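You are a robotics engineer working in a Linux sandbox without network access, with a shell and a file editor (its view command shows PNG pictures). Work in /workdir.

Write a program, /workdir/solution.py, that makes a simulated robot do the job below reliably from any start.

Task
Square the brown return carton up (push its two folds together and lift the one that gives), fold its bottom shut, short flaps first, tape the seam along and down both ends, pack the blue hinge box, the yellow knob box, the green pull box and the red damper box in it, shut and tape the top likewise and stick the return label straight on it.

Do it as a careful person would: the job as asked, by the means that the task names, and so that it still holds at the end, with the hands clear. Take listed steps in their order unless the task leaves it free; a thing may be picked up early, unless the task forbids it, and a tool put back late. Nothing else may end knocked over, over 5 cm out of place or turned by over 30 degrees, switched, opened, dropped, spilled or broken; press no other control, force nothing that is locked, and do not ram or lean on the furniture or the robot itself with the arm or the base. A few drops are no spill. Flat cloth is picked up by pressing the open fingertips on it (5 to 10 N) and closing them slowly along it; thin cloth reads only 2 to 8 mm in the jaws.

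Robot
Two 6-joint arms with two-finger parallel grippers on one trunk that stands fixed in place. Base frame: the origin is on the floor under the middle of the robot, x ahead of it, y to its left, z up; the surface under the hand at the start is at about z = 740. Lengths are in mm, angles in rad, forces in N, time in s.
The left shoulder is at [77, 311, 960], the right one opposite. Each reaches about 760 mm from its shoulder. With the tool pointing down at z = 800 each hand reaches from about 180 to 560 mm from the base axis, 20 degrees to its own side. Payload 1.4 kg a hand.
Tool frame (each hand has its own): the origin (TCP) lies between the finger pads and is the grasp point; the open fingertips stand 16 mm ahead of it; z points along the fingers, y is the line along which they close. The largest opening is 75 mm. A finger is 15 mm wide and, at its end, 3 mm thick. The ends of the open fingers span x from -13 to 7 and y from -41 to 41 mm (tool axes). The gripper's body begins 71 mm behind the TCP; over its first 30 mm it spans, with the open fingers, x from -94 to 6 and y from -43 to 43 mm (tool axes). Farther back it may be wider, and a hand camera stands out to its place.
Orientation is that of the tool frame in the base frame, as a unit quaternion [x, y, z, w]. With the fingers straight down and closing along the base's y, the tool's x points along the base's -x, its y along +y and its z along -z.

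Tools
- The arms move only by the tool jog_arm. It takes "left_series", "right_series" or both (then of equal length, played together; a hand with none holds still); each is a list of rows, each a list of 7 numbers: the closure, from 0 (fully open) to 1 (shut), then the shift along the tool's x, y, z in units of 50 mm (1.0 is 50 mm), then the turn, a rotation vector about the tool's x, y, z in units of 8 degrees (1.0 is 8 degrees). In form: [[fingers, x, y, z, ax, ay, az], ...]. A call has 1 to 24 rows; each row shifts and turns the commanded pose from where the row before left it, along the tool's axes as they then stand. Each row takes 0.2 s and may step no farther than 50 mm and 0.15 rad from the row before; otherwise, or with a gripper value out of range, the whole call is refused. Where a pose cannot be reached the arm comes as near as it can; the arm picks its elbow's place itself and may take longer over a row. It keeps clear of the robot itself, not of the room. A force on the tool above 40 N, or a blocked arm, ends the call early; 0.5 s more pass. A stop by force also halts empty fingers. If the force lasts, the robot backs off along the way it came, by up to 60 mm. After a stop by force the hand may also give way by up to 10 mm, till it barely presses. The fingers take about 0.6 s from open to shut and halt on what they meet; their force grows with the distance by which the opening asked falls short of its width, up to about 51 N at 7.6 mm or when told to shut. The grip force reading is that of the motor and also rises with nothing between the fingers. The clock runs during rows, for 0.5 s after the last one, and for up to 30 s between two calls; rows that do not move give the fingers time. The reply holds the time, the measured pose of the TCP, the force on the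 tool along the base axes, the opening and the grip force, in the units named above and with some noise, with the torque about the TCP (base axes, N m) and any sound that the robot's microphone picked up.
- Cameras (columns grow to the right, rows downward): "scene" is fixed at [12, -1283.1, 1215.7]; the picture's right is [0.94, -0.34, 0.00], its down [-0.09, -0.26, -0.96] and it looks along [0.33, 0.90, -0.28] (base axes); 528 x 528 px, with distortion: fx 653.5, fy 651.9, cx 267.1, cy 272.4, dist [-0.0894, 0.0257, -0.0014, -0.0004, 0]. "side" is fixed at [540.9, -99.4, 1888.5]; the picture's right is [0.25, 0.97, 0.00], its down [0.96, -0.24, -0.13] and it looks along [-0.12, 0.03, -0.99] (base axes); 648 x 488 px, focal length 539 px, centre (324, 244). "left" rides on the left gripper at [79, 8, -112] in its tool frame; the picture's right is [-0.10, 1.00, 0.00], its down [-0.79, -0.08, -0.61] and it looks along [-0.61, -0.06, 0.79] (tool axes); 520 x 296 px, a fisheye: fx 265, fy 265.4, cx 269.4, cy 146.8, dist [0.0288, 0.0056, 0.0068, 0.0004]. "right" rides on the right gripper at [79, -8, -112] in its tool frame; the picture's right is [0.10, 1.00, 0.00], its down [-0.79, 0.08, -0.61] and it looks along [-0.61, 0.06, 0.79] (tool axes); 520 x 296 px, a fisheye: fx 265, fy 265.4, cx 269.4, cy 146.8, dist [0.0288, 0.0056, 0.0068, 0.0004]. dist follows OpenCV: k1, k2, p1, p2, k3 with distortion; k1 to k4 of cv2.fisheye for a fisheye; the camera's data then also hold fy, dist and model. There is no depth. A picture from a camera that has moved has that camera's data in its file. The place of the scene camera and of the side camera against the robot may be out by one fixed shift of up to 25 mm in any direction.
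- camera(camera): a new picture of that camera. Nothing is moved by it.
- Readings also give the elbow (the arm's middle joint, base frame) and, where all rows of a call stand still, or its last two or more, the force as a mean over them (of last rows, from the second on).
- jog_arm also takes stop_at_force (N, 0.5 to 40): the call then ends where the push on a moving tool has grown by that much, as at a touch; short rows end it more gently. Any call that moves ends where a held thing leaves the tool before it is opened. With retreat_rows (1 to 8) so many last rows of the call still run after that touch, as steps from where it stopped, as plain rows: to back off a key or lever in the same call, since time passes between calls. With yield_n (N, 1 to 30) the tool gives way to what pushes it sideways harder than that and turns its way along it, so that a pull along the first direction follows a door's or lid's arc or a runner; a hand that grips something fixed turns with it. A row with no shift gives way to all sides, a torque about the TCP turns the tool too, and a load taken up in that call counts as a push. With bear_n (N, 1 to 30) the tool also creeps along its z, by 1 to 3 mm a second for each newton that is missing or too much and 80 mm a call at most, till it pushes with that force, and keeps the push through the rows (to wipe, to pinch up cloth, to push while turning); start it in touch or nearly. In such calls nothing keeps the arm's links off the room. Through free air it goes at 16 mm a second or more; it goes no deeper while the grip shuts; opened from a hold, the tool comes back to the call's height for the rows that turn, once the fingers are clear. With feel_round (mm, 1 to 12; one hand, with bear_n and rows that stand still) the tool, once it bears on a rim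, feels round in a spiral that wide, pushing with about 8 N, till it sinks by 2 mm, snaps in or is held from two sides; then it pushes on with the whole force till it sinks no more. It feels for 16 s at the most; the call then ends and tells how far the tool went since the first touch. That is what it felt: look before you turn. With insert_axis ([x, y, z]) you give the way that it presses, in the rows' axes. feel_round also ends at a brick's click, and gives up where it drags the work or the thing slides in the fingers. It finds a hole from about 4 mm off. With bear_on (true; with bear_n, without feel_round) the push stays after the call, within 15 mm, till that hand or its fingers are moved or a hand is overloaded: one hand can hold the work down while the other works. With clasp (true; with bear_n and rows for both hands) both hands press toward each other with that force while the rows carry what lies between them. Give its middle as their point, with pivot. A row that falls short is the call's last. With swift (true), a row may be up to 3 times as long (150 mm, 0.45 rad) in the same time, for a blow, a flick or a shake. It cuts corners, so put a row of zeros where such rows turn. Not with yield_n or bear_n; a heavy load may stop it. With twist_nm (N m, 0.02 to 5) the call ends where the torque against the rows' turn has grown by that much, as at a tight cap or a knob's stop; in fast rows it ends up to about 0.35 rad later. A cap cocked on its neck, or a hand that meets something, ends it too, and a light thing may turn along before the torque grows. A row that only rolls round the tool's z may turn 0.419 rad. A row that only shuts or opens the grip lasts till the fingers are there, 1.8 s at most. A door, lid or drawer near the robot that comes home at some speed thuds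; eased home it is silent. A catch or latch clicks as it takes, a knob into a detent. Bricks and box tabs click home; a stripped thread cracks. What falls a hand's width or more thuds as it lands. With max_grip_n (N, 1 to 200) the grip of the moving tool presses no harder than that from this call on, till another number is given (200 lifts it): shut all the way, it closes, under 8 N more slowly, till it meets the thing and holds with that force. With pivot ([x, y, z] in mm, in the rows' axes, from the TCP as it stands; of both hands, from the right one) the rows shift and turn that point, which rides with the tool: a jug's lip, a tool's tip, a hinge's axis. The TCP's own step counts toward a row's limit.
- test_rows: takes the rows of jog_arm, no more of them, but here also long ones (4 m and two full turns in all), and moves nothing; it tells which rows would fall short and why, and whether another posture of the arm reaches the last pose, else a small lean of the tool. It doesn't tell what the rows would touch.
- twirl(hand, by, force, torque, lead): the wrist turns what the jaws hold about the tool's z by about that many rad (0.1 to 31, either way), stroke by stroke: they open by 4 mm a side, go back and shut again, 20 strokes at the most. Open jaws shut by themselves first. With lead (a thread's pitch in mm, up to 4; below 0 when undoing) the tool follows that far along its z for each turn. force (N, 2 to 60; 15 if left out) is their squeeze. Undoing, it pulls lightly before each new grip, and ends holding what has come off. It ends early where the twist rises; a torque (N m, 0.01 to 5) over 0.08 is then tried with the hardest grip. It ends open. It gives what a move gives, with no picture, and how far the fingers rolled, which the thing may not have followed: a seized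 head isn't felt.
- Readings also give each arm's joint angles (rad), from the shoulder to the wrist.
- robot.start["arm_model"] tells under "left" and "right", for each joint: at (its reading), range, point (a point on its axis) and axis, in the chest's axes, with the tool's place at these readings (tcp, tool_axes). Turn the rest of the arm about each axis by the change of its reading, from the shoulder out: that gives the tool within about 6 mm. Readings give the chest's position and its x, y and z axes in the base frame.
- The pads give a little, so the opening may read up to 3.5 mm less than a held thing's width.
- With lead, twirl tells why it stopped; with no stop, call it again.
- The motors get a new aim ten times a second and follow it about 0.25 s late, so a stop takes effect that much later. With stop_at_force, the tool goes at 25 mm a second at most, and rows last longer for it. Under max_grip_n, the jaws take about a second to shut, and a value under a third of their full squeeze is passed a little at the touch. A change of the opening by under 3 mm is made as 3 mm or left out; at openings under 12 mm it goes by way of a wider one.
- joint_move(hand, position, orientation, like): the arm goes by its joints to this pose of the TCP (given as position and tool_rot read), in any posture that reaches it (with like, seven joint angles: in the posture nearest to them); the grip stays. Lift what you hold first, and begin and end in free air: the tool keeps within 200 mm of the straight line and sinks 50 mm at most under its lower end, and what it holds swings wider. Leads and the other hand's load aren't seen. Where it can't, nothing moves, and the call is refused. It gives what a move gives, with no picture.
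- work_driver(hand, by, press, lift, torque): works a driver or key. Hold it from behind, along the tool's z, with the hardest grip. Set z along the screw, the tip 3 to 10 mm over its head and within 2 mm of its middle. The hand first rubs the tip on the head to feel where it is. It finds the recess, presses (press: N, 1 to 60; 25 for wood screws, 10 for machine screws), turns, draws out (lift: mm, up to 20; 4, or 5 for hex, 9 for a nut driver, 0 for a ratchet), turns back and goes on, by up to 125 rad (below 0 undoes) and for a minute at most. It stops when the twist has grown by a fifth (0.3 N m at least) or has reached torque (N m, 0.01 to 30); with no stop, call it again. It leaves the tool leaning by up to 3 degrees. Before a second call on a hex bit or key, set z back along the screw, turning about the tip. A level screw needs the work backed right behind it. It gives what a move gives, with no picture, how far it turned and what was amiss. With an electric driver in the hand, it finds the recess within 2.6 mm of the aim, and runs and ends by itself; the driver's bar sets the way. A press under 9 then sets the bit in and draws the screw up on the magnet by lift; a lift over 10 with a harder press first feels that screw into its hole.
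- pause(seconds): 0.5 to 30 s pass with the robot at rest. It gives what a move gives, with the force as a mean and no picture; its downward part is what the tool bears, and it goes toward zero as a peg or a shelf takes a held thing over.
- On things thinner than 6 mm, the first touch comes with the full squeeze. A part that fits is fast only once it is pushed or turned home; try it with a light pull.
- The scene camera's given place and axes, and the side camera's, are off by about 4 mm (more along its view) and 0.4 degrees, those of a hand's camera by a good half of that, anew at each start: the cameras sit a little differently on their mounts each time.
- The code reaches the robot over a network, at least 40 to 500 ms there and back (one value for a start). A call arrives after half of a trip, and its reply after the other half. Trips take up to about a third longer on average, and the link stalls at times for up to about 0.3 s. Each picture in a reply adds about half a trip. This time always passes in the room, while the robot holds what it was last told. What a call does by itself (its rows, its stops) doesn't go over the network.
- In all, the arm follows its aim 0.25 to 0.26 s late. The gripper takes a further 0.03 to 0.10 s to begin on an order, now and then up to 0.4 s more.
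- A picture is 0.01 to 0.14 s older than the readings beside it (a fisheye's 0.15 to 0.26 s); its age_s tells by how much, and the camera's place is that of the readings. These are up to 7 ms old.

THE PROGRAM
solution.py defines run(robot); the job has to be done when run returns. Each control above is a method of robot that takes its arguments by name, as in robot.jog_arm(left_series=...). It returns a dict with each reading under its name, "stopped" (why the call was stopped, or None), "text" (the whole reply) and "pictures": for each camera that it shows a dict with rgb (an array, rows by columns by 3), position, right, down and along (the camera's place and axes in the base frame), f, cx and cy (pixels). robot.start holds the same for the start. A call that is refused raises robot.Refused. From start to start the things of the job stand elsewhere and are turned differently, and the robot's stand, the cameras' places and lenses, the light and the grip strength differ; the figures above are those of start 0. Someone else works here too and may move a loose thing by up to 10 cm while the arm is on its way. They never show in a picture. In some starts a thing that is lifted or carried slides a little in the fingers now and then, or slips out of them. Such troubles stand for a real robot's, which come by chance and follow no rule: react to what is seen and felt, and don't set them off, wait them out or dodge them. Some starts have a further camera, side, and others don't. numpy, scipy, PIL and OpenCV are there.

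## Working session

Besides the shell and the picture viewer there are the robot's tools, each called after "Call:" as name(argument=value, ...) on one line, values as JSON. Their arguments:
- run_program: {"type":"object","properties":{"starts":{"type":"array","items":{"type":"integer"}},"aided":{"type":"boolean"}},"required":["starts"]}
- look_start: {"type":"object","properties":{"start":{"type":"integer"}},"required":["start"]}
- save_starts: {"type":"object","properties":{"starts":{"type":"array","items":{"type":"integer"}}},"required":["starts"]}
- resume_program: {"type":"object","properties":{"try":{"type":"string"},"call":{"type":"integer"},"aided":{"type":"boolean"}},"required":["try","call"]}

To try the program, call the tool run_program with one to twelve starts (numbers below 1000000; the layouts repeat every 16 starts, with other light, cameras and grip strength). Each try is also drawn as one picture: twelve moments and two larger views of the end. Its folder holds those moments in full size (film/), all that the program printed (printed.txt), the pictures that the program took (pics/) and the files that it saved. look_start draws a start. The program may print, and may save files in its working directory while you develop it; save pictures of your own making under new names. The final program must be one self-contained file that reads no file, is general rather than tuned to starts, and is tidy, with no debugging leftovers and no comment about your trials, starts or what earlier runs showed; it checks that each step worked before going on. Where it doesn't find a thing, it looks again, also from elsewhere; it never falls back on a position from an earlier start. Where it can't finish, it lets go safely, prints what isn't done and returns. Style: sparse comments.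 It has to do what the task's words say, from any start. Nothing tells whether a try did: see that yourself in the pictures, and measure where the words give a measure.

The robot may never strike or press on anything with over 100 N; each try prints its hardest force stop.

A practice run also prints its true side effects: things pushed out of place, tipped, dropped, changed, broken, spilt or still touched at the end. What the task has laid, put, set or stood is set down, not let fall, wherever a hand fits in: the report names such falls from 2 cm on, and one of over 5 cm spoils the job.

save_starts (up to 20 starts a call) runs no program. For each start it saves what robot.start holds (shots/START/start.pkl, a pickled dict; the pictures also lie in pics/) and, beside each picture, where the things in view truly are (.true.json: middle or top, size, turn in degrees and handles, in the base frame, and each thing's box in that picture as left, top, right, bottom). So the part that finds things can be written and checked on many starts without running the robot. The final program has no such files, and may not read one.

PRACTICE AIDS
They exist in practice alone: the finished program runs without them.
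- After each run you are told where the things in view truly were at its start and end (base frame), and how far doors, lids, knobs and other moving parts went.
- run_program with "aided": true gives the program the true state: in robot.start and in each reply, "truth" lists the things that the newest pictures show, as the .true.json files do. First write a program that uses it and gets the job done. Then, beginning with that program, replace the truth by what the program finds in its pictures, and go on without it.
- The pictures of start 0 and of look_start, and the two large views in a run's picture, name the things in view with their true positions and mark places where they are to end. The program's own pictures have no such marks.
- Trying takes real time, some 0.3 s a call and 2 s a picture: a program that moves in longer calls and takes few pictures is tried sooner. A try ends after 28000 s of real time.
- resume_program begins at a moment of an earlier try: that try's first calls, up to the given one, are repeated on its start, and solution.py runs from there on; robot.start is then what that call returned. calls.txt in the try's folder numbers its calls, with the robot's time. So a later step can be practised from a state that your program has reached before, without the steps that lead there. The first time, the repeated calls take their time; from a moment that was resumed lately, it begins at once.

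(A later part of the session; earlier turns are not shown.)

```bash
cd /workdir && cat src/i_tape.py src/m_work.py
```

```text
    # the tape gun

    def gun_ease(self, grip, *guns):
        return self.ease(self.right, [grip.on(gun).by(z * Z) for gun in guns for z in (0, 90)], .2, ['gun'], tips=False)

    def seize_gun(self, aim, force=200):
        right = self.right
        self.go(right, aim, step=15)
        self.settle(right)
        self.grip(right, 1, force)
        self.st('gun', right)
        if abs(right.opening - 22) > 5:
            raise Miss('the gun was missed')
        del self.room['gun']

    def overturn_gun(self, gun):
        """Lets the upturned gun swing loosely from its tail and lays it down on its other side."""
        right, angles = self.right, (0, *range(2, 83, 8), 90)

        def arc(spot, to_nose, low, high, drag):
            return [right.tipped(Aim(spot(153 - 283 * cos(a) + drag * a, -17, 283 * sin(a) + 22 * cos(a) - 29 + 28 * (a == 90)),
                                     down(spot.yaw + 180 * to_nose, np.interp(a, (0, 82), (low, high)))), a / 8) for a in angles]

        def ease(aims):
            return min(self.ease(right, aims, .2, ['gun'], tips=False), self.freedom(right, aims[0]) + 10)

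        options = [(to_nose, low, high + 20 * (not to_nose), drag)
                   for to_nose, low, high, drag in product((True, False), range(-10, 51, 10), (0, 10, 20), (-.3, -1.5))]
        to_nose, _, high, _ = option = choose(options, lambda option: ease(arc(gun, *option)), 10, -5, 'to lift the gun')
        up, lean = arc(gun, *option), high + (20 if to_nose else -20)
        spots = [place(x, y, GUN_HEIGHT, yaw) for x, y, yaw in product(range(310, 640, 30), range(-550, -200, 30), range(0, 360, 15))]
        spots = [spot for spot in sorted(spots, key=lambda spot: norm(spot.p - self.gun_park.p)) if self.gun_room(spot) > 15
                 and all(distance(spot(240, -17, 50), block) > 60 for block in self.blocks('gun') + self.room['robot'])]
        spot, low = choose(product(spots, (0, 20)), lambda option: ease(arc(option[0], not to_nose, option[1], lean, .3)),
                           15, -5, 'to turn the gun over')
        back = arc(spot, not to_nose, low, lean, .3)[::-1]
        self.note('overturn', option, I(spot.p), spot.yaw, low)

        def lay():
            self.travel(right, back[0], pace=.4)
            self.st('across', right); self.tell('red tape gun')
            self.grip(right, 1, 15)
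            right.hold(GUN_WEIGHT - .5)
            self.go(right, *back[1:], step=10)
            self.st('back', right); self.tell('red tape gun')
            right.hold()
            self.grip(right, .2)
            self.go(right, back[-1].by(80 * Z), step=25)
            self.enter('gun', spot)

        self.travel(right, up[0].by(80 * Z), .2)
        self.seize_gun(up[0], 15)
        right.hold(GUN_WEIGHT - .5)
        self.put_back = lay
        self.go(right, *up[1:], step=12)
        self.grip(right, 1)
        self.st('up', right); self.tell('red tape gun')
        below = -right.pose.R[2]
        right.hold(GUN_WEIGHT, 125 * below, [(*way * below, 55) for way in (100, 170, 235)])
        lay()

    def lift_gun(self, grip, gun):
        right, aim = self.right, grip.on(gun)
        self.travel(right, aim.by(80 * Z), .2)
        self.check_stayed('gun', right)
        self.seize_gun(aim)
        hub = self.hub()
        right.hold(*grip.load)
        self.put_back = partial(self.lay_gun, grip, gun)
        self.go(right, aim.by(90 * Z), step=12)
        return hub

    def take_gun(self, grip):
        """Lifts the gun; one that has come to lie awkwardly is first laid as it should."""
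        for _ in range(3):
            gun = self.find('gun', self.right)
            if np.linalg.det(gun.R) < 0:
                self.overturn_gun(gun)
            elif self.gun_ease(grip, gun) > -12:
                return self.lift_gun(grip, gun)
            else:
                other = choose([GunGrip(-66, lean, to_nose) for lean in range(0, 51, 10) for to_nose in (False, True)],
                               lambda other: self.gun_ease(other, gun, self.gun_park), 12, -12, 'to take the gun')
                self.lift_gun(other, gun)
                self.lay_gun(other, self.gun_park)
        raise Trouble('the gun does not come to lie as it should')

    def hub(self):
        """Where the right camera sees the red hub of the held gun."""
        tone = self.look(self.right).tone[:100]
        return tone[..., 1] - tone[..., 2] > .4

    def lay_gun(self, grip, gun):
        right = self.right
        aim = grip.on(gun)
        self.travel(right, aim.by(90 * Z), pace=.7)
        self.go(right, aim.by(12 * Z), step=20)
        self.go(right, aim.by(-2 * Z), step=4)
        right.hold()
        self.go(right, aim)
        self.grip(right, .2)
        self.go(right, aim.by(80 * Z), step=25)
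        self.enter('gun', gun)

    def move_gun(self, gun):
        def work():
            self.take_gun(self.carry_grip)
            self.lay_gun(self.carry_grip, gun)
        self.handle(self.right, 'gun', work)

    def gun_room(self, gun, keep=()):
        """How freely the gun would lie there."""
        balls = gun(GUN_BALLS[:, :3])
        return min(min((distance(balls, b) - GUN_BALLS[:, 3]).min() for b in [*self.blocks('gun'), *keep]),
                   (self.inside_table(balls) + (30, 20, 10, 0, -10, -40, 0, 30, 60, 60)).min())

    def park_gun(self):
        """Lays the gun down turned, clear of the work, so that it can be taken with the camera toward its nose."""
        right = self.right
        self.gun_home = self.gun_home or self.places['gun']
        self.carry_grip = grip = choose([GunGrip(-66, lean, False) for lean in (10, 20, 30)],
                                        lambda g: self.gun_ease(g, self.gun_home), 12, -10, 'to take the gun')
        self.tape_spot = choose(TAPE_SPOTS, lambda spot: distance(spot(0, -END - 20, 60), self.room['feeder'][0]), 45, 0, 'to tape')
        keep = [self.tape_spot.block((-105, -135, 0), (150, 260, 200))]

        def rate(gun):
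            room = self.gun_room(gun, keep)
            aims = [g.on(gun).by(z * Z) for g in (grip, TAPING) for z in (0, 90)]
            return room - 100 if room < 0 else min(room, self.ease(right, aims, .2, ['gun', 'table']))

        spots = sorted(product(range(200, 560, 10), range(-640, -200, 20), (*range(-140, -20, 10), *range(40, 130, 10))),
                       key=lambda s: norm(vec(*s) - (330, -400, -80)))
        self.gun_park = choose((place(x, y, GUN_HEIGHT, yaw) for x, y, yaw in spots), rate, 18, 2, 'to lay the gun aside')
        self.note('park', self.gun_park.p, self.gun_park.yaw)
        self.move_gun(self.gun_park)

    def roll(self, top, *rows, hold=None):
        """Rolls through rows of y, z, steepness, facing and force; the left hand may hold against it. Tells where it ends."""
        paths = {self.right: [TAPING.rolling(top, *row) for row in ramp(*rows, step=(9, 7, 3, 30, 2.5))]}
        if hold:
            paths[self.left] = [hold.push(hold.force - .5 * aim.force) for aim in paths[self.right]]
        self.follow(paths, free=True)
        self.note('roller', I(top.local(self.right.pose(TAPING.roller))), I(rows[-1]), self.right.pull, self.left.pull)
        return top.local(self.right.pose(TAPING.roller))

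    def stand_for_tape(self, height):
        """At the left end the right arm is at full stretch and close to the trunk, so the carton's place matters."""
        def rate(spot, yaws=(-1.5, 1.5)):
            tops = [place(*spot(0, 0, height + CARD), spot.yaw + yaw) for yaw in yaws]
            return self.ease(self.right, [TAPING.rolling(top, END + 5, z, 5) for top in tops for z in (0, -LEG)], 1, ['carton'])

        spots = [place(*(self.tape_spot.p + (x, y, 0)), self.tape_spot.yaw + yaw)
                 for y, x, yaw in product((0, -8), (4, 10, 16, 22), (1, 2, 3))]
        goal = choose(spots, rate, 9, -np.inf, 'to tape')
        self.note('tape spot', I(goal.p), goal.yaw, round(rate(goal)), round(rate(self.carton, [0])))
        self.stand_at(goal, height, 1.3, lambda spot: rate(spot, [0]) > min(rate(goal), 9) - 4)

    def start_tape(self, height):
        """Takes the gun and holds the flaps shut."""
        left, right = self.arms
        self.stand_for_tape(height)
        rim = self.rim(height)

        def raise_gun():
            hub = self.take_gun(TAPING)
            self.travel(right, TAPING.rolling(rim, -220, 200 - height, 70), pace=.7)
            change = (hub ^ self.hub()).sum() / (hub.sum() + 1)
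            self.note('hub', hub.sum(), round(change, 2))
            if change > .2:
                self.put_back()
                raise Miss('the gun slid in the fingers')

        self.handle(right, 'gun', raise_gun)

        def flatten(z, force=0):
            return Aim(rim(0, 10, z), rim.R @ down(-90, 45), vec(4, 0, 16), -force * Z)

        self.travel(left, flatten(80), .25)
        self.go(left, flatten(40), flatten(25, 8), step=8)
        left.closure = .5
        self.go(left, flatten(CARD, 14), flatten(CARD, 18), step=6)
        self.st('flattened', left); self.tell('red tape gun')
        if self.miss(left)[2] < -14:
            self.go(left, flatten(CARD), flatten(80), step=10)
            self.put_back()
            self.fold_long(height)
            raise Trouble('the flaps do not go down')
        self.carton_stands(self.carton, height, CARD)
        top = Place(rim(0, 0, CARD), rim.R)
        self.travel(right, TAPING.rolling(top, -END - 25, -LEG + 30, 80), pace=.7)
        return top

    def first_leg(self, top):
        """Rolls up the right end and hops round the corner in one stroke, since the arm is at its softest there."""
        right, y = self.right, 23 - HALF_L
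        self.roll(top, (-END - 25, -LEG + 30, 80, -90, 0), (-END - 10, -LEG, 80, -90, 0), (-END - 3, -LEG, 80, -90, 0))
        stroke = [TAPING.rolling(top, *row) for row in ramp(
            (-END, -LEG, 80, -90, 0), (-END, -LEG, 80, -90, 6.5), (-END, -17, 80, -90, 6.5), (-END, -6, 80, -90, 1),
            (-END, 18, 80, -90, 0), (y, 18, 78, 0, 0), (y, 12, 78, 0, 6), step=(12, 8.5, 3, 90, 2.2))]
        self.play({right: [aim.push(aim.force + right.pull) for aim in stroke]})
        self.note('stroke', len(stroke), I(top.local(right.pose(TAPING.roller)))); self.tell()
        if self.roll(top, (y, 12, 78, 0, 6), (y, 12, 78, 0, 9))[2] < -8:
            raise Trouble('the roller slipped off the corner')
        self.roll(top, (y, 12, 78, 0, 9), (-70, 12, 70, 0, 12))

    def tape_seam(self, top):
        left = self.left
        self.go(left, left.aim.push(NONE), left.aim.push(NONE).by(top.R @ vec(0, 60, 40)))
        self.travel(left, ALOFT, 1)
        self.roll(top, (-70, 12, 70, 0, 12), (20, 12, 55, 0, 11), (HALF_L - 8, 12, 30, 0, 10), (HALF_L - 5, 12, 28, 0, 0),
                  (END, 14, 20, 45, 0), (END + 5, 0, 15, 90, 0))

    def end_tape(self, top):
        """Tapes down the left end while the left hand holds the carton, and cuts."""
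        left, right = self.arms

        def way(steep):
            return [TAPING.rolling(top, END, z, steep) for z in (-20, -LEG)]

        low = choose(range(0, 26, 5), lambda steep: self.ease(right, way(steep), skip=['carton']), 3, -8, 'to end the tape')
        self.roll(top, (END + 5, 0, 15, 90, 0), (END + 5, -20, low, 90, 0))
        holds = [Aim(top(18, y, 0), down(yaw, 32, -12), vec(3, 2, 16)) for y, yaw in product((10, -10), (-20, -5))]
        hold = choose(holds, lambda a: self.ease(left, [a, a.by(30 * Z)], 1, ['carton'], way(low)), 35, 10, 'to hold the carton')
        self.note('hold', top.local(hold.point), I(hold.R[:, 2] * 100))
        self.travel(left, hold.by(35 * Z))
        self.go(left, hold.by(3 * Z), step=12)
        self.follow({left: [hold.push(-force * Z) for force in (3, 7, 11, 11)]}, free=True)
        self.st('hold', left); self.tell('red tape gun'); self.call('camera', camera='scene')
        self.roll(top, (END + 5, -20, low, 90, 0), (END, -20, low, 90, 1), (END, -22, low, 90, 7),
                  (END, -LEG, low, 90, 7), (END, -LEG, low, 90, 0), hold=hold.push(-11 * Z))
        self.st('hold', left); self.tell('red tape gun'); self.call('camera', camera='scene')
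        self.go(left, hold, hold.by(35 * Z))
        self.travel(left, ALOFT)

    def cut_tape(self, top):
        self.go(self.right, TAPING.rolling(top, END + 6, -LEG, 30), TAPING.rolling(top, END + 25, -LEG + 10, 55),
                TAPING.rolling(top, END + 90, 30, 55), step=15, swing=5)

    def tape(self, height):
        top = self.start_tape(height)
        self.first_leg(top)
        self.tape_seam(top)
        self.end_tape(top)
        self.cut_tape(top)
        self.handle(self.right, 'gun', lambda: 'gun' in self.room or self.lay_gun(TAPING, self.gun_park))
        self.find_carton(Stance(height, *SHUT))

    def return_gun(self):
        self.move_gun(self.gun_home)


    # the whole job

    def steps(self):
        """Each step's name, its work and, unless the work checks itself, a test of the result."""
        def closing(end, height):
            return [(f'fold the {end} short flaps', lambda: self.fold_short(height), lambda: self.shorts.min() > 35),
                    (f'fold the {end} long flaps', lambda: self.fold_long(height), lambda: self.longs.min() > 45),
                    (f'tape the {end}', lambda: self.tape(height),
                     lambda: self.stance == Stance(height, *SHUT) and self.tape_shown(height) > .75)]

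        return [('find the things', self.survey),
                ('lay the tape gun ready', self.park_gun),
                ('square the carton', lambda: self.handle(self.left, 'carton', self.square),
                 lambda: self.stance and abs(self.shear) < 15),
                ('stand it bottom up', lambda: self.stand_up(LEGS, self.tape_spot), lambda: not self.stance.lying),
                *closing('bottom', LEGS),
                ('lay the boxes ready', lambda: self.make_room(PACK_SPOT.block((-100, -130, 0), (100, 170, 1)), True)),
                ('tip the carton over', self.tip_over, lambda: self.stance.lying),
                ('stand it on its bottom', lambda: self.stand_up(BASE, PACK_SPOT), lambda: not self.stance.lying),
                *[(f'pack the {name} box', partial(self.pack, name)) for name in BOXES],
                *closing('top', BASE),
                ('slide the carton aside', self.last_stand),
                ('put the tape gun back', self.return_gun),
                ('stick the label on', self.stick_label),
                ('take the hands away', lambda: self.rest(*self.arms))]

    def let_go(self):
        """Sets down what the hands hold and draws them clear."""
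        for arm in self.arms:
            with suppress(Trouble):
                if arm.adrift:
                    arm.rebase()
                    self.resync(arm)
                if not arm.weight or arm.opening < 3:
                    arm.hold()
                    self.grip(arm, min(arm.closure, max(1 - (arm.opening + 15) / OPENING, 0)))
                ways = [arm.aim.push(NONE).back(back).by(up * Z) for back, up in ((50, 15), (25, 45), (0, 70))]
                self.go(arm, choose(ways, lambda aim: self.ease(arm, [aim], None, ['carton'], None), 10, -20, 'to draw back'), step=12)
        if self.right.weight:
            with suppress(Trouble):
                self.travel(self.left, ALOFT)
        for arm in self.arms:
            with suppress(Trouble):
                if arm.weight:
                    self.put_back()
        for arm in self.arms[::-1]:
            with suppress(Trouble):
                self.rest(arm)

    def attempt(self, work, done=None):
        for _ in range(4):
            reason = 'the result does not hold'
            try:
                work()
                if done is None:
                    return
            except (Trouble, ValueError, np.linalg.LinAlgError) as trouble:
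                self.note('TROUBLE', trouble, [f.name for f in __import__('traceback').extract_tb(trouble.__traceback__)][1:7])
                reason = trouble
                self.let_go()
                if self.stance:
                    self.find_carton(self.stance)
            if done and done():
                return
            self.note('AGAIN', reason)
        raise Trouble(reason)

    def work(self):
        steps = self.steps()
        for i, (_, *step) in enumerate(steps):
            try:
                self.attempt(*step)
            except Trouble as trouble:
                print(f'Stopped: {trouble}. Not done: {", ".join(step[0] for step in steps[i:])}.')
                self.stance = None
                with suppress(Trouble):
                    if self.gun_home and norm(self.places['gun'].p - self.gun_home.p) > 20:
                        self.attempt(self.return_gun)
                self.let_go()
                return
        print('The carton is packed, taped and labelled.')


def run(robot):
    Job(robot).work()
```

```bash
cd /workdir && cat src/j_pack.py src/k_label.py
```

```text
    # packing

    def box_grips(self, name, box):
        """Ways to grip the box across its width, the plainest first, each as the tool's place in the box's frame."""
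        length, width, height = BOXES[name]
        options = sorted(product((0, 10, 20, 30, 40, 48, -10, -20), (0, -8, 8), (0, .5)), key=lambda option: np.abs(option) @ (1, 4, 15))
        for (lean, side, off), flip in product(options, (0, 180)):
            R = turn(Z, flip)
            tip = R @ vec(-off * (length / 2 - 18), 0, max(height / 2 - 20, 9 + abs(side) / 2 - height / 2))
            yield Aim(box(tip), box.R @ R @ down(0, lean, side), TIP), max(1 - (width + 24) / OPENING, 0), lean == side == off == 0

    def box_room(self, name, box, *skip):
        """How freely the box would lie there."""
        length, width, _ = BOXES[name]
        spine = box(np.outer((-1, 0, 1), X) * (length - width + 10) / 2)
        return min(self.inside_table(spine).min(), *[distance(spine, b).min() for b in self.blocks(name, *skip)]) - width / 2

    def take_box(self, name, box, aim, closure):
        """Grips and lifts the box; tells where it sits in the hand."""
        left, size = self.left, BOXES[name]
        self.travel(left, aim.by(45 * Z).back(10), closure)
        seen = self.check_stayed(name, left)
        box, aim = seen, aim.carried(box, seen)
        self.go(left, aim.by(16 * Z).back(14), step=15)
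        self.settle(left)
        self.st('over', left)
        self.go(left, aim, step=10)
        self.st('down', left)
        if norm(self.miss(left)) > 22:
            raise Miss(f'the fingers do not get round the {name} box')
        self.grip(left, 1, 14)
        self.st('box', left)
        if abs(left.opening - size[1]) > 12:
            raise Miss(f'the {name} box was missed')
        hand = left.pose
        held = Place(hand.local(box.p), hand.R.T @ box.R)
        balls = [(*held(x, 0, 0), size[1] / 2) for x in np.linspace(-1, 1, 4) * (size[0] - size[1] + 10) / 2]
        left.hold(1.2, held.p, balls)
        self.put_back = partial(self.lay_box, name, box, aim)
        del self.room[name]
        self.go(left, aim.by(45 * Z), step=12)
        return held

    def release_box(self, size):
        self.left.hold()
        self.grip(self.left, max(1 - (size[1] + 8) / OPENING, 0))

    def lay_box(self, name, box, aim):
        left = self.left
        self.travel(left, aim.by(40 * Z), pace=.7)
        self.go(left, aim.by(-1 * Z), step=8)
        self.release_box(BOXES[name])
        self.go(left, aim.by(45 * Z).back(10), step=15)
        self.enter(name, box)

    def bring_near(self, name, box, aim, closure):
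        """Moves the box to where the hand can take it from straight above."""
        left, size = self.left, BOXES[name]
        tool = Place(box.local(aim.point), box.R.T @ aim.R)

        def grip_at(spot):
            return Aim(spot(tool.p), spot.R @ tool.R, TIP)

        def rate(spot):
            aims = [grip_at(spot), Aim(spot(0, 0, size[2] / 2 - 20), down(heading(-grip_at(spot).R[:, 0])), TIP)]
            room = self.box_room(name, spot) - 12
            return room - 100 if room < 0 else min(room, self.ease(left, aims, closure, [name, 'table']), self.freedom(left, *aims))

        ahead = 180 * (tool.R[0, 0] > 0)
        spots = [Place(left.base * (1, 1, 0) + turn(Z, a) @ vec(r, 0, box.p[2]), turn(Z, a + ahead))
                 for r, a in product(range(280, 470, 20), range(-40, 80, 5))]
        spot = choose(sorted(spots, key=lambda s: norm(s.p - box.p)), rate, 15, 0, f'to set the {name} box down')
        self.take_box(name, box, aim, closure)
        self.lay_box(name, spot, grip_at(spot))

    def rake(self, name, box):
        """Hooks the fingertips over the box's far edge and draws it nearer."""
        left, size = self.left, BOXES[name]
        bearing = heading(box.p - left.base)
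        slant = wrap(box.yaw + 90 - bearing, 180)
        across, toward = turn(Z, bearing + slant) @ X, turn(Z, bearing + slant / 2) @ -X

        def stroke(way, lean, part):
            hook = Aim(box.p + across * (size[1] / 2 + 14) + Z * (size[2] / 2 - 14 / np.tan(rad(lean))),
                       down(bearing + part * slant, lean), vec(7, 0, 16))
            drawn = hook.by(toward * way)._replace(R=down(bearing + part * slant, max(lean - way / 5, 45)))
            return [hook.by(25 * Z + 25 * toward), hook.by(12 * Z), hook.push(-2 * Z), drawn.push(-2 * Z), drawn.by(40 * Z)]

        def rate(option):
            room = self.box_room(name, Place(box.p + toward * option[0], box.R), 'work')
            aims = stroke(*option)
            return min(room + 5, self.ease(left, aims, .6, [name, 'work'], tips=False), self.freedom(left, *aims) + 6)

        aims = stroke(*choose(product((100, 70, 40), (45, 50, 55, 60, 64), (1, .5, 0)), rate, 3, -6, f'to draw the {name} box nearer'))
        self.note('rake', round(norm(aims[3].point - aims[2].point)), I(aims[0].R[:, 2] * 100))
        self.travel(left, aims[0], .6)
        self.go(left, aims[1], step=10)
        self.settle(left)
        self.go(left, *aims[2:], step=9)

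    def put_in(self, name, held, slot):
        left, size = self.left, BOXES[name]
        spot = self.carton
        R = spot.R @ turn(Y, -6 * np.sign(slot[0])) @ turn(X, 1) @ turn(Z, -90 if held.R[0, 0] < 0 else 90) @ held.R.T

        def over(z):
            return left.tipped(Aim(spot(*slot[:2], z + size[2] / 2), R, held.p), np.interp(z, (120, 200), (0, 10)))

        self.travel(left, over(BASE + FLAP + 35), pace=.7)
        try:
            self.go(left, over(BASE + FLAP - 20), step=15)
            self.settle(left)
            self.go(left, over(120), over(slot[2] + 25), step=14)
            self.settle(left)
            self.go(left, over(slot[2] + 1), step=6)
        except Miss:
            self.note('MISS over the carton')
            self.resync(left)
        self.st('in', left); self.tell(name)
        self.release_box(size)
        self.packed |= {name}
        self.go(left, over(120), step=20)
        inside = self.box_inside(name, self.look(left))
        self.go(left, over(BASE + FLAP + 35), step=20)
        self.tell(name)
        if not inside:
            self.packed -= {name}
            raise Miss(f'the {name} box is not in the carton')

    def box_grip(self, name, box):
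        left = self.left
        for aim, closure, plain in self.box_grips(name, box):
            aims = aim, aim.by(45 * Z)
            if left.reach(*aims) > 2 and min(self.freedom(left, *aims), self.ease(left, [aim], closure, [name, 'table', 'work'])) > 0:
                return aim, closure, plain
        return None

    def get_ready(self, name):
        """Turns and moves the box until it is out of the way and can be taken from above; gives that grip."""
        for _ in range(7):
            box = self.find(name, self.left)
            grip = self.box_grip(name, box)
            self.note(name, I(box.p), round(box.yaw), grip and (I(grip[0].R[:, 2] * 100), grip[2]))
            if grip is None:
                self.rake(name, box)
            elif grip[2] and not self.in_the_way(name):
                return box, grip[0], grip[1]
            else:
                self.bring_near(name, box, *grip[:2])
        raise Trouble(f'the {name} box cannot be got hold of')

    def in_the_way(self, name):
        length, width, _ = BOXES[name]
        spine = self.places[name](np.outer((-1, 0, 1), X) * (length - width + 10) / 2)
        return any(distance(spine, block).min() < width / 2 + 10 for block in self.room.get('work', ()))

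    def make_room(self, block, every=False):
        """Takes the boxes out of block, the nearest first."""
        self.rest(self.right)
        self.room['work'] = [block]
        try:
            for name in sorted(BOXES, key=lambda name: norm(self.places[name].p - self.left.base)):
                if every or self.in_the_way(name):
                    self.handle(self.left, name, lambda: self.get_ready(name))
        finally:
            del self.room['work']

    def pack(self, name):
        self.stand_at(PACK_SPOT, BASE, 2.5)
        self.rest(self.right)
        if name not in self.packed:
            self.handle(self.left, name, lambda: self.put_in(name, self.take_box(name, *self.get_ready(name)), SLOTS[name]))
        self.find_carton(Stance(BASE))


    # the label

    @staticmethod
    def label_grip(label, slant, pitch=33, y=-42, z=0):
        return Aim(label(0, y, z), label.R @ turn(X, -pitch) @ turn(Z, 90 + slant) @ frame(X, Y), TIP)

    def peeling(self, label, slant, pitch):
        return [self.label_grip(label, slant, pitch, y, z) for y, z in ((-80, 3), (-42, 3), (-52, 10), (-75, 30), (-100, 95))]

    def laying(self, label, slant):
        return [self.label_grip(label, slant, 33, y, z) for y, z in ((-28, 90), (-15, 70), (-22, 55), (-30, 40), (-36, 22), (-39, 7))]

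    @staticmethod
    def label_place(carton):
        return Place(carton(-33, 0, BASE + CARD), carton.R)

    @staticmethod
    def fed_label(feeder):
        return Place(feeder(0, -26, 75), feeder.R)

    def last_stand(self):
        """Slides the shut carton to where it is clear of the gun's place and the label can be laid."""
        right, label, balls = self.right, self.fed_label(self.places['feeder']), self.gun_home(GUN_BALLS[:, :3])
        self.peel = choose(sorted(product(range(-30, 51, 10), (25, 30, 35, 40)), key=lambda grip: abs(grip[0]) + 2 * grip[1]), lambda grip: self.ease(
            right, self.peeling(label, *grip), .6, ['feeder', 'gun', 'carton'], tips=False), 10, -5, 'to take the label')

        def rate(spot):
            block = spot.block((-HALF_W, -HALF_L, 0), (HALF_W, HALF_L, BASE))
            return min((distance(balls, block) - GUN_BALLS[:, 3]).min() - 35, distance(label.p, block) - 150,
                       self.ease(right, self.laying(self.label_place(spot), self.peel[0]), 1, ['carton', 'gun']))

        spots = [place(430, y, TABLE, yaw) for yaw in (0, -10, -20) for y in range(-20, 161, 20)]
        spot = choose(spots, rate, 12, -20, 'for the carton')
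        self.note('last stand', self.peel, I(spot.p), round(spot.yaw))
        self.stand_at(spot, BASE)

    def take_label(self):
        right = self.right
        feeder = self.find('feeder', right)
        label = self.find_label(self.views, self.fed_label(feeder))
        if label is None:
            raise Trouble('there is no label on the feeder')
        slant = self.peel[0]
        pitch = choose(range(25, 46, 5), lambda pitch: self.ease(right, self.peeling(label, slant, pitch), .6, ['feeder'], tips=False),
                       10, -10, 'to take the label')
        aims = self.peeling(label, slant, pitch)
        self.travel(right, aims[0], .6)
        self.check_stayed('feeder', right)
        self.settle(right)
        self.go(right, aims[1], step=10)
        self.grip(right, 1)
        self.go(right, *aims[2:], step=8)
        hanging = Place(aims[-1].point, label.R @ turn(X, -pitch - 14))
        right.hold(balls=[(*right.pose.local(hanging(x, y, 0)), 20) for x, y in product((-22, 22), (10, 45, 85))])

    def lay_label(self):
        """Holds the label over its place, straightens it by the other hand's camera and lays it on, far end first."""
        left, right = self.arms
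        spot = self.label_place(self.carton)
        aims = self.laying(spot, self.peel[0])
        self.travel(right, aims[0], pace=.6)
        self.settle(right)
        right.hold()
        for _ in range(3):
            self.room['label'] = [spot.block((-45, -50, 0), (45, 60, 105))]
            label = self.find_label(self.circle(left, spot(0, 0, 60), 4, 230, 320, 15), Place(spot(0, 0, 62), spot.R), 42)
            del self.room['label']
            if label is None:
                raise Miss('the label was missed')
            skew = np.cross(label.R[:, 0], spot.R[:, 0])
            shift = (spot.p - aims[0].point - spin(skew) @ (label.p - aims[0].point)) * (1, 1, 0)
            aims = [aim._replace(point=aim.point + shift, R=spin(skew) @ aim.R) for aim in aims]
            self.go(right, aims[0], step=4, swing=1)
            self.settle(right)
            if norm(skew) < sin(4):
                break
        self.go(right, *aims[1:], step=6)
        self.tell('return label')
        tack = self.dabs(spot, [15], 1)[0]
        self.travel(left, tack.by(40 * Z), 1)
        self.go(left, tack.by(8 * Z), step=15)
        self.press(left, tack, 6)
        self.grip(right, .85)
        self.labelled = True
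        self.go(right, *[aims[-1].by(spot.R @ vec(0, y, z)) for y, z in ((-23, 3), (-41, 13), (-50, 45))], step=5)
        self.go(left, tack, tack.by(12 * Z), step=8)
        self.tell('return label')

    def dabs(self, label, places, closure):
        """Aims for the left fingertips, side by side, at places along the label."""
        def way(lean):
            return [Aim(label(0, y, 0), label.R @ down(-90, lean), vec(4, 0, 16)) for y in places]

        return way(choose((25, 35, 15, 45), lambda lean: self.ease(self.left, way(lean), closure, ['carton']), 12, -5, 'to press the label'))

    def stick_label(self):
        left, right = self.arms
        if not self.labelled:
            self.handle(right, 'feeder', lambda: (self.take_label(), self.lay_label()))
        self.rest(right)
        spot = self.label_place(self.carton)
        dabs = self.dabs(spot, range(48, -49, -12), .4)
        self.travel(left, dabs[0].by(20 * Z), .4)
        self.go(left, *[aim for dab in dabs for aim in (dab.by(8 * Z), dab, dab.push(-11 * Z), dab, dab.by(8 * Z))], dabs[-1].by(40 * Z))
        self.find_carton(Stance(BASE, *SHUT))
        spot = self.label_place(self.carton)
        label = self.find_label(self.views, spot)
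        self.tell('return label')
        if label is None or abs(wrap(label.yaw - spot.yaw)) > 6:
            raise Trouble('the label does not lie straight')
```

```bash
cd /workdir && cat src/e_things.py src/g_eyes.py
```

```text
# ---------------------------------------------------------------- the things

CARD, FLAP, WALL = 3.5, 76, 101
HALF_W, HALF_L, LEGS, BASE = 78.5, 113.5, FLAP + WALL, WALL + CARD
BOXES = {'green': vec(125, 40, 30), 'blue': vec(100, 55, 38), 'red': vec(70, 45, 28), 'yellow': vec(75, 50, 38)}
FAR, LEFT, NEAR, RIGHT = 0, 90, 180, 270
ROLLER, ROLLER_RADIUS, GUN_WEIGHT, GUN_HEIGHT = vec(141, -50, 0), 12, 5.2, TABLE + 29
GUN_BALLS = vec(*[(x, -17, 0, 22) for x in (-135, -105, -75, -45, -20)], (37, 9, 0, 56), (95, -20, -3, 27),
                (118, -30, 0, 26), (141, -50, -14, 17), (141, -50, 14, 17))


def like(tone, weights):
    return lambda t: np.exp(-(t - tone) ** 2 @ vec(*weights))


def hue(u, v):
    def likeness(t):
        strength = np.clip(4 * (t[..., 1:] @ (u, v) - 1.5 * np.abs(t[..., 1:] @ (v, -u)) - .08), 0, 1)
        return strength * np.clip(2 * t[..., 0] + 3.2, 0, 1) ** 2
    return likeness


def disc(centre, radius, thickness=0):
    half = vec(radius * cos(15), radius * sin(15), thickness / 2)
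    strip = solid(-half, half)[[0, 2, 3, 5] if thickness else [2]]
    return np.vstack([place(*centre, yaw)(strip) for yaw in range(0, 180, 30)])


def border(size, width):
    return np.array([plate(s * size / 2, -s * size[i] * np.eye(3)[i], -s * width * np.eye(3)[1 - i])
                     for i, s in product((0, 1), (-1, 1))])


# A thing's shape in its own frame, that frame's height, and how it shows on a map and at its edges.
Look = namedtuple('Look', 'plates z stamp level likeness contrast yaws tries')


def box_look(size, u, v):
    u, v = unit(vec(u, v))
    return Look(solid(-size / 2, size / 2), size[2] / 2, border(size, 4), size[2], hue(u, v), vec(0, u, v) * 5,
                range(0, 180, 15), 12)


FLAT = np.vstack([solid((-111, -123, 4), (35, 123, 9.5)), solid((45, -126.5, 8), (261, 126.5, 12)),
                  solid((-111, -126.5, 0), (110, 126.5, 3.5)), solid((110, -123, 2), (261, 123, 7))])
RED_PARTS = np.vstack([solid((-150, -26.7, -14), (-24, -8.4, 15.4)), disc((37, 9.2, 24), 37)])
LABEL_WHITE = plate((-38, -57, 0), 76 * X, 95.6 * Y)[None]
BROWN, ON_WOOD = like((-.32, .11, .2), (15, 150, 80)), vec(-2, 3, 3)
LOOKS = {'gun': Look(RED_PARTS, 29, RED_PARTS, 50, hue(.97, -.24), vec(0, 3, -3), range(0, 360, 5), 3),
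         'carton': Look(FLAT, 0, FLAT[:12], 8, BROWN, ON_WOOD, range(0, 360, 3), 10),
         'feeder': Look(solid((-57.4, -49.2, 0), (59.4, 56.8, 73)), 0, border(vec(124, 124, 0), 18), 70,
                        lambda t: np.clip(-2 * t[..., 0] - 1.2, 0, 1) * (t[..., 1] < .05), vec(-1.5, -1, -1),
                        range(-130, -45, 10), 9),
         'green': box_look(BOXES['green'], -1, .5), 'blue': box_look(BOXES['blue'], -.67, -.75),
         'red': box_look(BOXES['red'], 1, -.25), 'yellow': box_look(BOXES['yellow'], .03, 1.1)}
UPTURNED = LOOKS['gun']._replace(plates=np.vstack([solid((-150, -26.7, -24), (-72, -8.4, 6)), disc((37, 9, -5), 54, 48)]),
                                 level=35, contrast=vec(0, 4, 0), tries=5)


def flap(rim, side, angle):
    """The frame on a flap's hinge: x is its outward normal, z runs to its edge."""
    R = rim.R @ turn(Z, side)
    return Place(rim.p + R @ (vec(HALF_L - CARD, 0, -CARD) if side % 180 else vec(HALF_W - CARD, 0, 0)),
                 R @ turn(Y, -angle))


# How the opened carton may be found: the height to its upper hinges, likely angles of the flaps there, likely shears.
Stance = namedtuple('Stance', 'height lying shorts longs shears', defaults=(False, (0,), (0,), (0,)))
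SHUT = False, (90,), (90,)
SPRUNG = Stance(LEGS, True, shears=(0, -20, -38, -54, -68, -80))


def shell(x, height, lying):
    """The squared carton's plates; x holds x, y, yaw, its shear and the angles of its upper flaps."""
    plates = [plate((-HALF_W, -HALF_L, 0), 2 * HALF_W * X, 2 * HALF_L * Y)] if height == BASE else []
    for side, angle in zip((FAR, LEFT, NEAR, RIGHT), x[4:]):
        out, half = (HALF_L, HALF_W) if side % 180 else (HALF_W, HALF_L)
        plates.append(place(0, 0, 0, side)(plate((out, -half, 0), 2 * half * Y, height * Z)))
        plates.append(flap(place(0, 0, height), side, angle)(plate((CARD, 4 - half, 0), 2 * (half - 4) * Y, FLAP * Z)))
    plates = np.array(plates) @ vec([cos(x[3]), sin(x[3]), 0], Y, Z)
    if lying:
        plates = plates @ turn(Y, 90) + vec((height + FLAP) / 2, 0, HALF_W * cos(x[3]))
    return place(x[0], x[1], TABLE, x[2])(plates)


class GunGrip:
    """A grip on the handle of the lying gun, with the camera toward its nose or its tail."""

    def __init__(self, along, lean, to_nose):
        self.tool = Place(vec(along, -17, -7), down(180 * to_nose, lean))
        self.roller = self.tool.local(ROLLER)
        self.load = GUN_WEIGHT, self.tool.local(vec(-6, -10, 0)), np.c_[self.tool.local(GUN_BALLS[:, :3]), GUN_BALLS[:, 3]]

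    def on(self, gun):
        return Aim(gun(self.tool.p), gun.R @ self.tool.R)

    def rolling(self, top, y, z, steep, facing=0, force=0):
        """The roller at y, z over the seam; it presses down, or to the right as facing grows."""
        R = top.R @ turn(Z, -90) @ turn(Y, steep) @ turn(X, 90) @ self.tool.R
        return Aim(top(0, y, z), R, self.roller, top.R @ vec(0, -sin(facing), -cos(facing)) * force)


TAPING = GunGrip(-56, 4, True)




class Eyes(Rig):
    """Finds the things and keeps track of them."""

    doubted = NONE

    def rest(self, *arms):
        for arm in arms:
            aim = Aim(vec(270, 460 * arm.sign, 980), down(35 * arm.sign, 15))
            if norm(arm.pose.p - aim.point) > 30:
                self.travel(arm, aim)

    def look(self, arm):
        self.wait(.5)
        return View(arm, self.other(arm), self.call('camera', camera=arm.name)['pictures'][arm.name])

    def outlooks(self, arm, target, near, far, closure, steep=0):
        """Some comfortable aims from which the camera sees target, looking down at least so steeply."""
        aims = (arm.gaze(target, way, down(heading(target - arm.base) + yaw, lean, side))
                for way, yaw, lean, side in self.random.uniform((near, -75, -25, -35), (far, 75, 55, 35), (400, 4)))
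        aims = (aim for aim in aims if -aim.R[2] @ unit(aim.at - arm.lens) > sin(steep))
        aims = (aim for aim in aims if self.ease(arm, [aim], closure, partner=None) > 20 and self.freedom(arm, aim) > 0)
        return list(islice(aims, 12))

    def tour(self, arm, aims, closure):
        views = []
        while aims:
            self.travel(arm, aims.pop(np.argmin([norm(arm.joints(aim) - arm.q) for aim in aims])), closure)
            views.append(self.look(arm))
        return views

    def sweep(self, arm, rounds):
        """Views of the arm's side of the table, from postures that differ as much as they can."""
        aims, postures = [], [arm.q]
        for x, y in [*product((330, 520, 720), (-40, 250, 520))] * rounds:
            options = self.outlooks(arm, vec(x, y * arm.sign, TABLE + 30), 280, 480, 1)
            if options:
                aims.append(max(options, key=lambda aim: norm(arm.joints(aim) - postures, axis=1).min()))
                postures.append(arm.joints(aims[-1]))
        views = self.tour(arm, aims, 1)
        self.rest(arm)
        return views

    def circle(self, arm, target, count, near=260, far=380, steep=0):
        """Views of target from directions that differ as much as they can."""
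        options = self.outlooks(arm, target, near, far, 0, steep)
        ways, picked = np.array([aim.R @ unit(aim.at - arm.lens) for aim in options]), []
        for _ in options[:count]:
            picked.append(cdist(ways, np.vstack([ways[picked], ways.mean(0)])).min(1).argmax())
        return self.tour(arm, [options[i] for i in picked], 0)

    def each(self, arms, gather):
        views = []
        for arm in arms:
            if len(arms) > 1:
                self.rest(self.other(arm))
            views += gather(arm)
        return views

    def inside_table(self, points):
        return -distance(points * (1, 1, 0), self.table.block((-340, -600, -2000), (340, 600, 2000)))

    def blocks(self, *skip):
        return [block for name, blocks in self.room.items() if name not in ('table', 'robot', *skip) for block in blocks]

    def enter(self, name, spot):
        self.places[name] = spot
        if name in BOXES:
            corners = [(-BOXES[name] / 2, BOXES[name] / 2)]
        else:
            corners = {'carton': [((-112, -128, 0), (262, 128, 12))], 'feeder': [((-60, -84, 0), (60, 58, 77))],
                       'gun': [((-153, -29, -29), (-15, -5, 20)), ((-18, -46, -29), (92, 63, 29)),
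                               ((92, -62, -29), (153, 0, 29))]}[name]
        self.room[name] = [spot.block(*pair) for pair in corners]

    def showing(self, views, name, middle):
        """The best views of the thing's middle, with what stands in front of it masked."""
        def shows(view):
            foot = view.eye.p * (1, 1, 0) + middle * Z
            view.hide([b for b in self.blocks(name, 'unseen', 'work') if distance(foot, b) < norm(foot - middle) - 30])
            return view.sees(middle)

        views = sorted(views, key=lambda view: norm(view.eye.p - middle) ** 2 / max((view.eye.p - middle)[2], 1))
        return list(islice(filter(shows, views), 12)) or views

    def refine(self, views, name, starts, rise=1, side=1):
        """The thing's place near one of the starts, and how well it fits; side -1 is for the upturned gun."""
        look = LOOKS[name] if side > 0 else UPTURNED

        def spot(x, lift=1):
            return Place(vec(x[0], x[1], TABLE + look.z + lift * x[3]), turn(Z, x[2]) * (1, side, 1))

        x, quality = fit(self.showing(views, name, vec(*starts[0][:2], TABLE + 20)), lambda x: spot(x)(look.plates),
                         [(*start, 0) for start in starts], (15, 15, 10, rise), look.contrast)
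        return spot(x, rise > 1), quality

    def search(self, views, name, rise=1, odds=lambda points: 1, side=1):
        """Tries the likeliest places on the table's map, and more of them while none fits well."""
        look, found = LOOKS[name] if side > 0 else UPTURNED, []
        for view in views:
            view.hide(self.blocks(name, 'unseen', 'work') + self.room['robot'][:1])
        overhang = 150 if name == 'gun' else 20
        chart = mosaic(views, look.level, look.likeness) * (self.inside_table(GRID) > -overhang) * odds(GRID)
        for starts, score in islice(spotted(chart, look.stamp * (1, side, 1), look.yaws), 10):
            spot, quality = self.refine(views, name, starts[:look.tries], rise, side)
            found.append((spot, quality * odds(spot.p) * (self.inside_table(spot.p) > 8 - overhang / 7), score))
            if len(found) > 2 and max(f[1] for f in found) > .45:
                break
        return max(found, key=lambda f: f[1] * f[2] ** .5)[:2]

    def judge(self, views, name, stray):
        """The thing's place, given that it has hardly strayed farther than that. A gun may lie upside down."""
        def odds(points):
            return 1 / (1 + (norm((points - old.p)[..., :2], axis=-1) / stray) ** 4)

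        whiten(views)
        old = self.places[name]
        found = [self.search(views, name, odds=odds), self.refine(views, name, [(*old.p[:2], old.yaw)])]
        if name == 'gun' and max(quality for _, quality in found) < .5:
            spot, quality = self.search(views, name, odds=odds, side=-1)
            found.append((spot, 1.3 * quality))  # its side plate hides part of the outline
        return max(found, key=lambda option: option[1])

    def find(self, name, *arms):
        """Looks at the thing from near by, and from farther round if it does not show."""
        look = LOOKS[name]
        middle = self.places[name]((look.plates.min((0, 1)) + look.plates.max((0, 1))) / 2)
        for stray, gather in ((220, lambda arm: self.circle(arm, middle, 4 // len(arms))),
                              (300, lambda arm: self.circle(arm, middle, 5, 380, 480)), (900, lambda arm: self.sweep(arm, 1))):
            self.views = self.each(arms, gather)
            spot, quality = self.judge(self.views, name, stray)
            self.report(name, self.views, spot, quality)
            if quality > .4:
                self.enter(name, spot)
                return spot
        raise Trouble(f'the {name} is not to be seen')

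    def check_stayed(self, name, *arms):
        """Checks in the hands' present pictures that the thing lies where it was found, unless that was found twice."""
        old, views = self.places[name], [self.look(arm) for arm in arms]
        spot, quality = self.refine(views, name, [(*old.p[:2], old.yaw)])
        self.report(name + ' hover', views, spot, quality)
        if quality > .4 and norm(spot.p - old.p) < 10:
            return spot
        if norm(old.p - self.doubted) > 6:
            self.doubted = old.p
            raise Miss(f'the {name} has moved')
        return old

    def handle(self, arm, name, work):
        """Does the work, and begins it anew whenever the thing is missed or slips away."""
        for _ in range(6):
            try:
                return work()
            except Miss as miss:
                self.note('MISS', miss)
                if name not in self.room:
                    old = self.places[name]
                    self.enter(name, Place(vec(*arm.pose(arm.centre)[:2], old.p[2]), old.R))
                arm.hold()
                self.grip(arm, 0)
                lifted = arm.aim.push(NONE).by(max(TABLE + 110 - arm.aim.point[2], 0) * Z)
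                self.go(arm, choose([arm.tipped(lifted, a) for a in (0, 10, 20)], arm.reach, 18, -np.inf, 'to draw back'), step=20)
        raise Trouble(f'the {name} cannot be kept in the hand')

    def find_card(self, points):
        """The instruction card is the plane that most of the high points lie in."""
        points = points[(points[:, 2] > TABLE + 85) & (self.inside_table(points) > -60)]
        for width in (60, 25, 12, 8):
            middle = np.median(points, 0)
            normal = np.linalg.eigh(np.cov(points.T))[1][:, 0]
            points = points[np.abs((points - middle) @ normal) < width]
        card = Place(middle, frame(normal * np.sign(normal[0]), Z))
        low, high = np.percentile(card.local(points), (.5, 99.5), axis=0)
        self.room['card'] = [card.block((low[0] - 130, low[1] - 40, -3), (high[0] + 25, high[1] + 40, 150))]

    def survey(self):
        """Calibrates the arms and finds everything on the table."""
        floor = place(0, 0, TABLE)
        self.room = {'robot': self.room['robot'], 'table': self.room['table'],
                     'unseen': [floor.block((160, -900, 0), (1200, 900, 110)), floor.block((560, -900, 0), (1200, 900, 320))]}
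        self.rest(self.right, self.left)
        views = self.sweep(self.left, 2) + self.sweep(self.right, 2)
        self.take_stock(views)
        self.dump("survey", views)

    def take_stock(self, views):
        points = calibrate(self.arms, views)
        whiten(views)
        wood = mosaic(views, 0, like(NONE, (30, 150, 150)))
        x, y, yaw = next(spotted(wood, plate((-340, -600, 0), 680 * X, 1200 * Y)[None], range(-15, 16)))[0][0]
        self.table, self.places, self.qualities = place(x, y, 0, yaw), {}, []
        low = np.mean([TABLE + LOOKS[name].z - self.search(views, name, 6)[0].p[2] for name in ('gun', 'carton')])
        self.level(views, place(0, 0, low))
        self.find_card(points + low * Z)
        for name in LOOKS:
            spot, quality = self.search(views, name, 3)
            self.qualities.append(quality)
            if quality < .35:
                raise Trouble(f'the {name} is not to be seen')
            self.enter(name, spot)
        feet = np.array([spot.p - LOOKS[name].z * Z for name, spot in self.places.items()])
        middle = feet.mean(0)
        slope = np.linalg.lstsq(np.vstack([(feet - middle)[:, :2], 100 * np.eye(2)]), np.r_[(feet - middle)[:, 2], 0, 0], rcond=None)[0]
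        R = spin(vec(-slope[1], slope[0], 0))
        self.level(views, Place(vec(*middle[:2], TABLE) - R @ middle, R))
        for name, spot in self.places.items():
            self.enter(name, self.refine(views, name, [(*spot.p[:2], spot.yaw)])[0])
        del self.room['unseen']

    def level(self, views, change):
        for view in views:
            view.eye = Place(change(view.eye.p), change.R @ view.eye.R)
        for arm in self.arms:
            arm.tune(np.r_[arm.faults[:16], rotvec(change.R @ arm.seat.R)[:2], change(arm.seat.p) - arm.base])
            arm.aim, arm.aim_q = Aim(*arm.pose), arm.q

    def carton_lies(self, lying, length, shear=0):
        self.carton = lying
        x, y = (length + FLAP) / 2, HALF_L + HALF_W * abs(sin(shear))
        self.room['carton'] = [lying.block((-x, -y, 0), (x, y, 2 * HALF_W * cos(shear)))]

    def carton_stands(self, spot, height, flaps):
        self.carton = spot
        self.room['carton'] = [spot.block((-HALF_W, -HALF_L, 0), (HALF_W, HALF_L, height + flaps))]

    def fit_shell(self, views, stance):
        """The squared carton's x, y, yaw, shear and flap angles, and how well they fit."""
        old, (height, lying, shorts, longs, shears) = self.carton, stance
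        views = self.showing(views, 'carton', old(0, 0, 80 if lying else height - 40))

        def best(starts):
            return fit(views, lambda x: shell(x, height, lying), starts, (30, 30, 9, 4, 8, 8, 8, 8), ON_WOOD, creases=.6)

        for yaws in ((0,), (0, -18, 18, -36, 36)):
            x = best([(*old(x, y, 0)[:2], old.yaw + yaw, shear, *(longs[0], shorts[0]) * 2)
                      for x, y, yaw, shear in product(range(-100, 101, 50), range(-100, 101, 50), yaws, shears)])[0]
            x, quality = best([(*x[:4], *angles) for angles in product(longs, shorts, repeat=2)])
            if quality > .58:
                break
        return x, quality

    def find_carton(self, *stances):
        """Looks at the squared carton from both sides and takes the stance that fits best."""
        middle = self.carton(0, 0, 80 if stances[0].lying else stances[0].height - 40)
        for count, near, steep, enough in ((3, 370, 40, .52), (4, 400, 30, .48), (5, 320, 20, .44)):
            self.views = self.each(self.arms, lambda arm: self.circle(arm, middle, count, near, near + 110, steep))
            x, quality, stance = max(((*self.fit_shell(self.views, s), s) for s in stances), key=lambda found: found[1])
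            self.report_shell(self.views, x, quality, *stance[:4])
            if quality > enough:
                break
        else:
            raise Trouble('the carton is not to be seen')
        self.stance, self.shear, self.longs, self.shorts = stance, x[3], x[4::2], x[5::2]
        if stance.lying:
            self.carton_lies(place(x[0], x[1], TABLE, x[2]), stance.height, x[3])
        else:
            self.carton_stands(place(x[0], x[1], TABLE, x[2]), stance.height, FLAP * cos(x[4:].min()) + 4)

    def rim(self, height):
        return Place(self.carton(0, 0, height), self.carton.R)

    def tape_shown(self, height):
        """The share of the seam and of either end on which the last views show tape."""
        top, shares = self.rim(height + CARD), []
        for normal, start, end in ((Z, -105 * Y, 105 * Y), *[(s * Y, vec(0, s * HALF_L, -10), vec(0, s * HALF_L, -36)) for s in (-1, 1)]):
            points = top(np.linspace(start, end, 20)[:, None] + np.outer((-58, -8, 8, 58), X))
            shown, covered = np.zeros((2, len(points)), bool)
            for view in self.views:
                tone, seen = view.sample(view.tone, view.project(points))
                orange, seen = tone @ (0, 1, 1), seen.all(1) & (unit(view.eye.p - points[:, 0]) @ top.R @ normal > .25)
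                shown |= seen
                covered |= seen & (orange[:, 1:3].min(1) - orange[:, ::3].mean(1) > .14)
            shares.append((covered | ~shown).mean())
        self.note('tape', I(100 * vec(*shares)))
        return min(shares)

    def box_inside(self, name, view):
        """Whether the box's colour shows in the carton; the brightest spots there count as white."""
        tone, seen = view.sample(view.tone, view.project(self.carton(np.stack(np.mgrid[-68:69, -104:105, 50:51], -1)[:, :, 0])))
        tone = tone[seen]
        area = LOOKS[name].likeness(tone - tone[tone[:, 0] >= np.percentile(tone[:, 0], 96)].mean(0)).sum()
        self.note('inside', name, round(area))
        return area > 230

    def find_label(self, views, spot, droop=0):
        """The label's place near spot, or None."""
        def label(x):
            return Place(vec(x[0], x[1], x[3]), turn(Z, x[2]) @ turn(X, -x[4]) @ turn(Y, x[5]))

        for view in views:
            view.hide([])
        x, quality = fit(views, lambda x: label(x)(LABEL_WHITE), [(*spot.p[:2], spot.yaw + yaw, spot.p[2], droop, 0) for yaw in (0, -15, 15)],
                         (20, 20, 9, *((6, 6, 3) if droop else (1.5, .5, .5))), vec(2, -1, -2))
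        self.report_label(views, x, quality)
        return label(x) if quality > .4 else None
```

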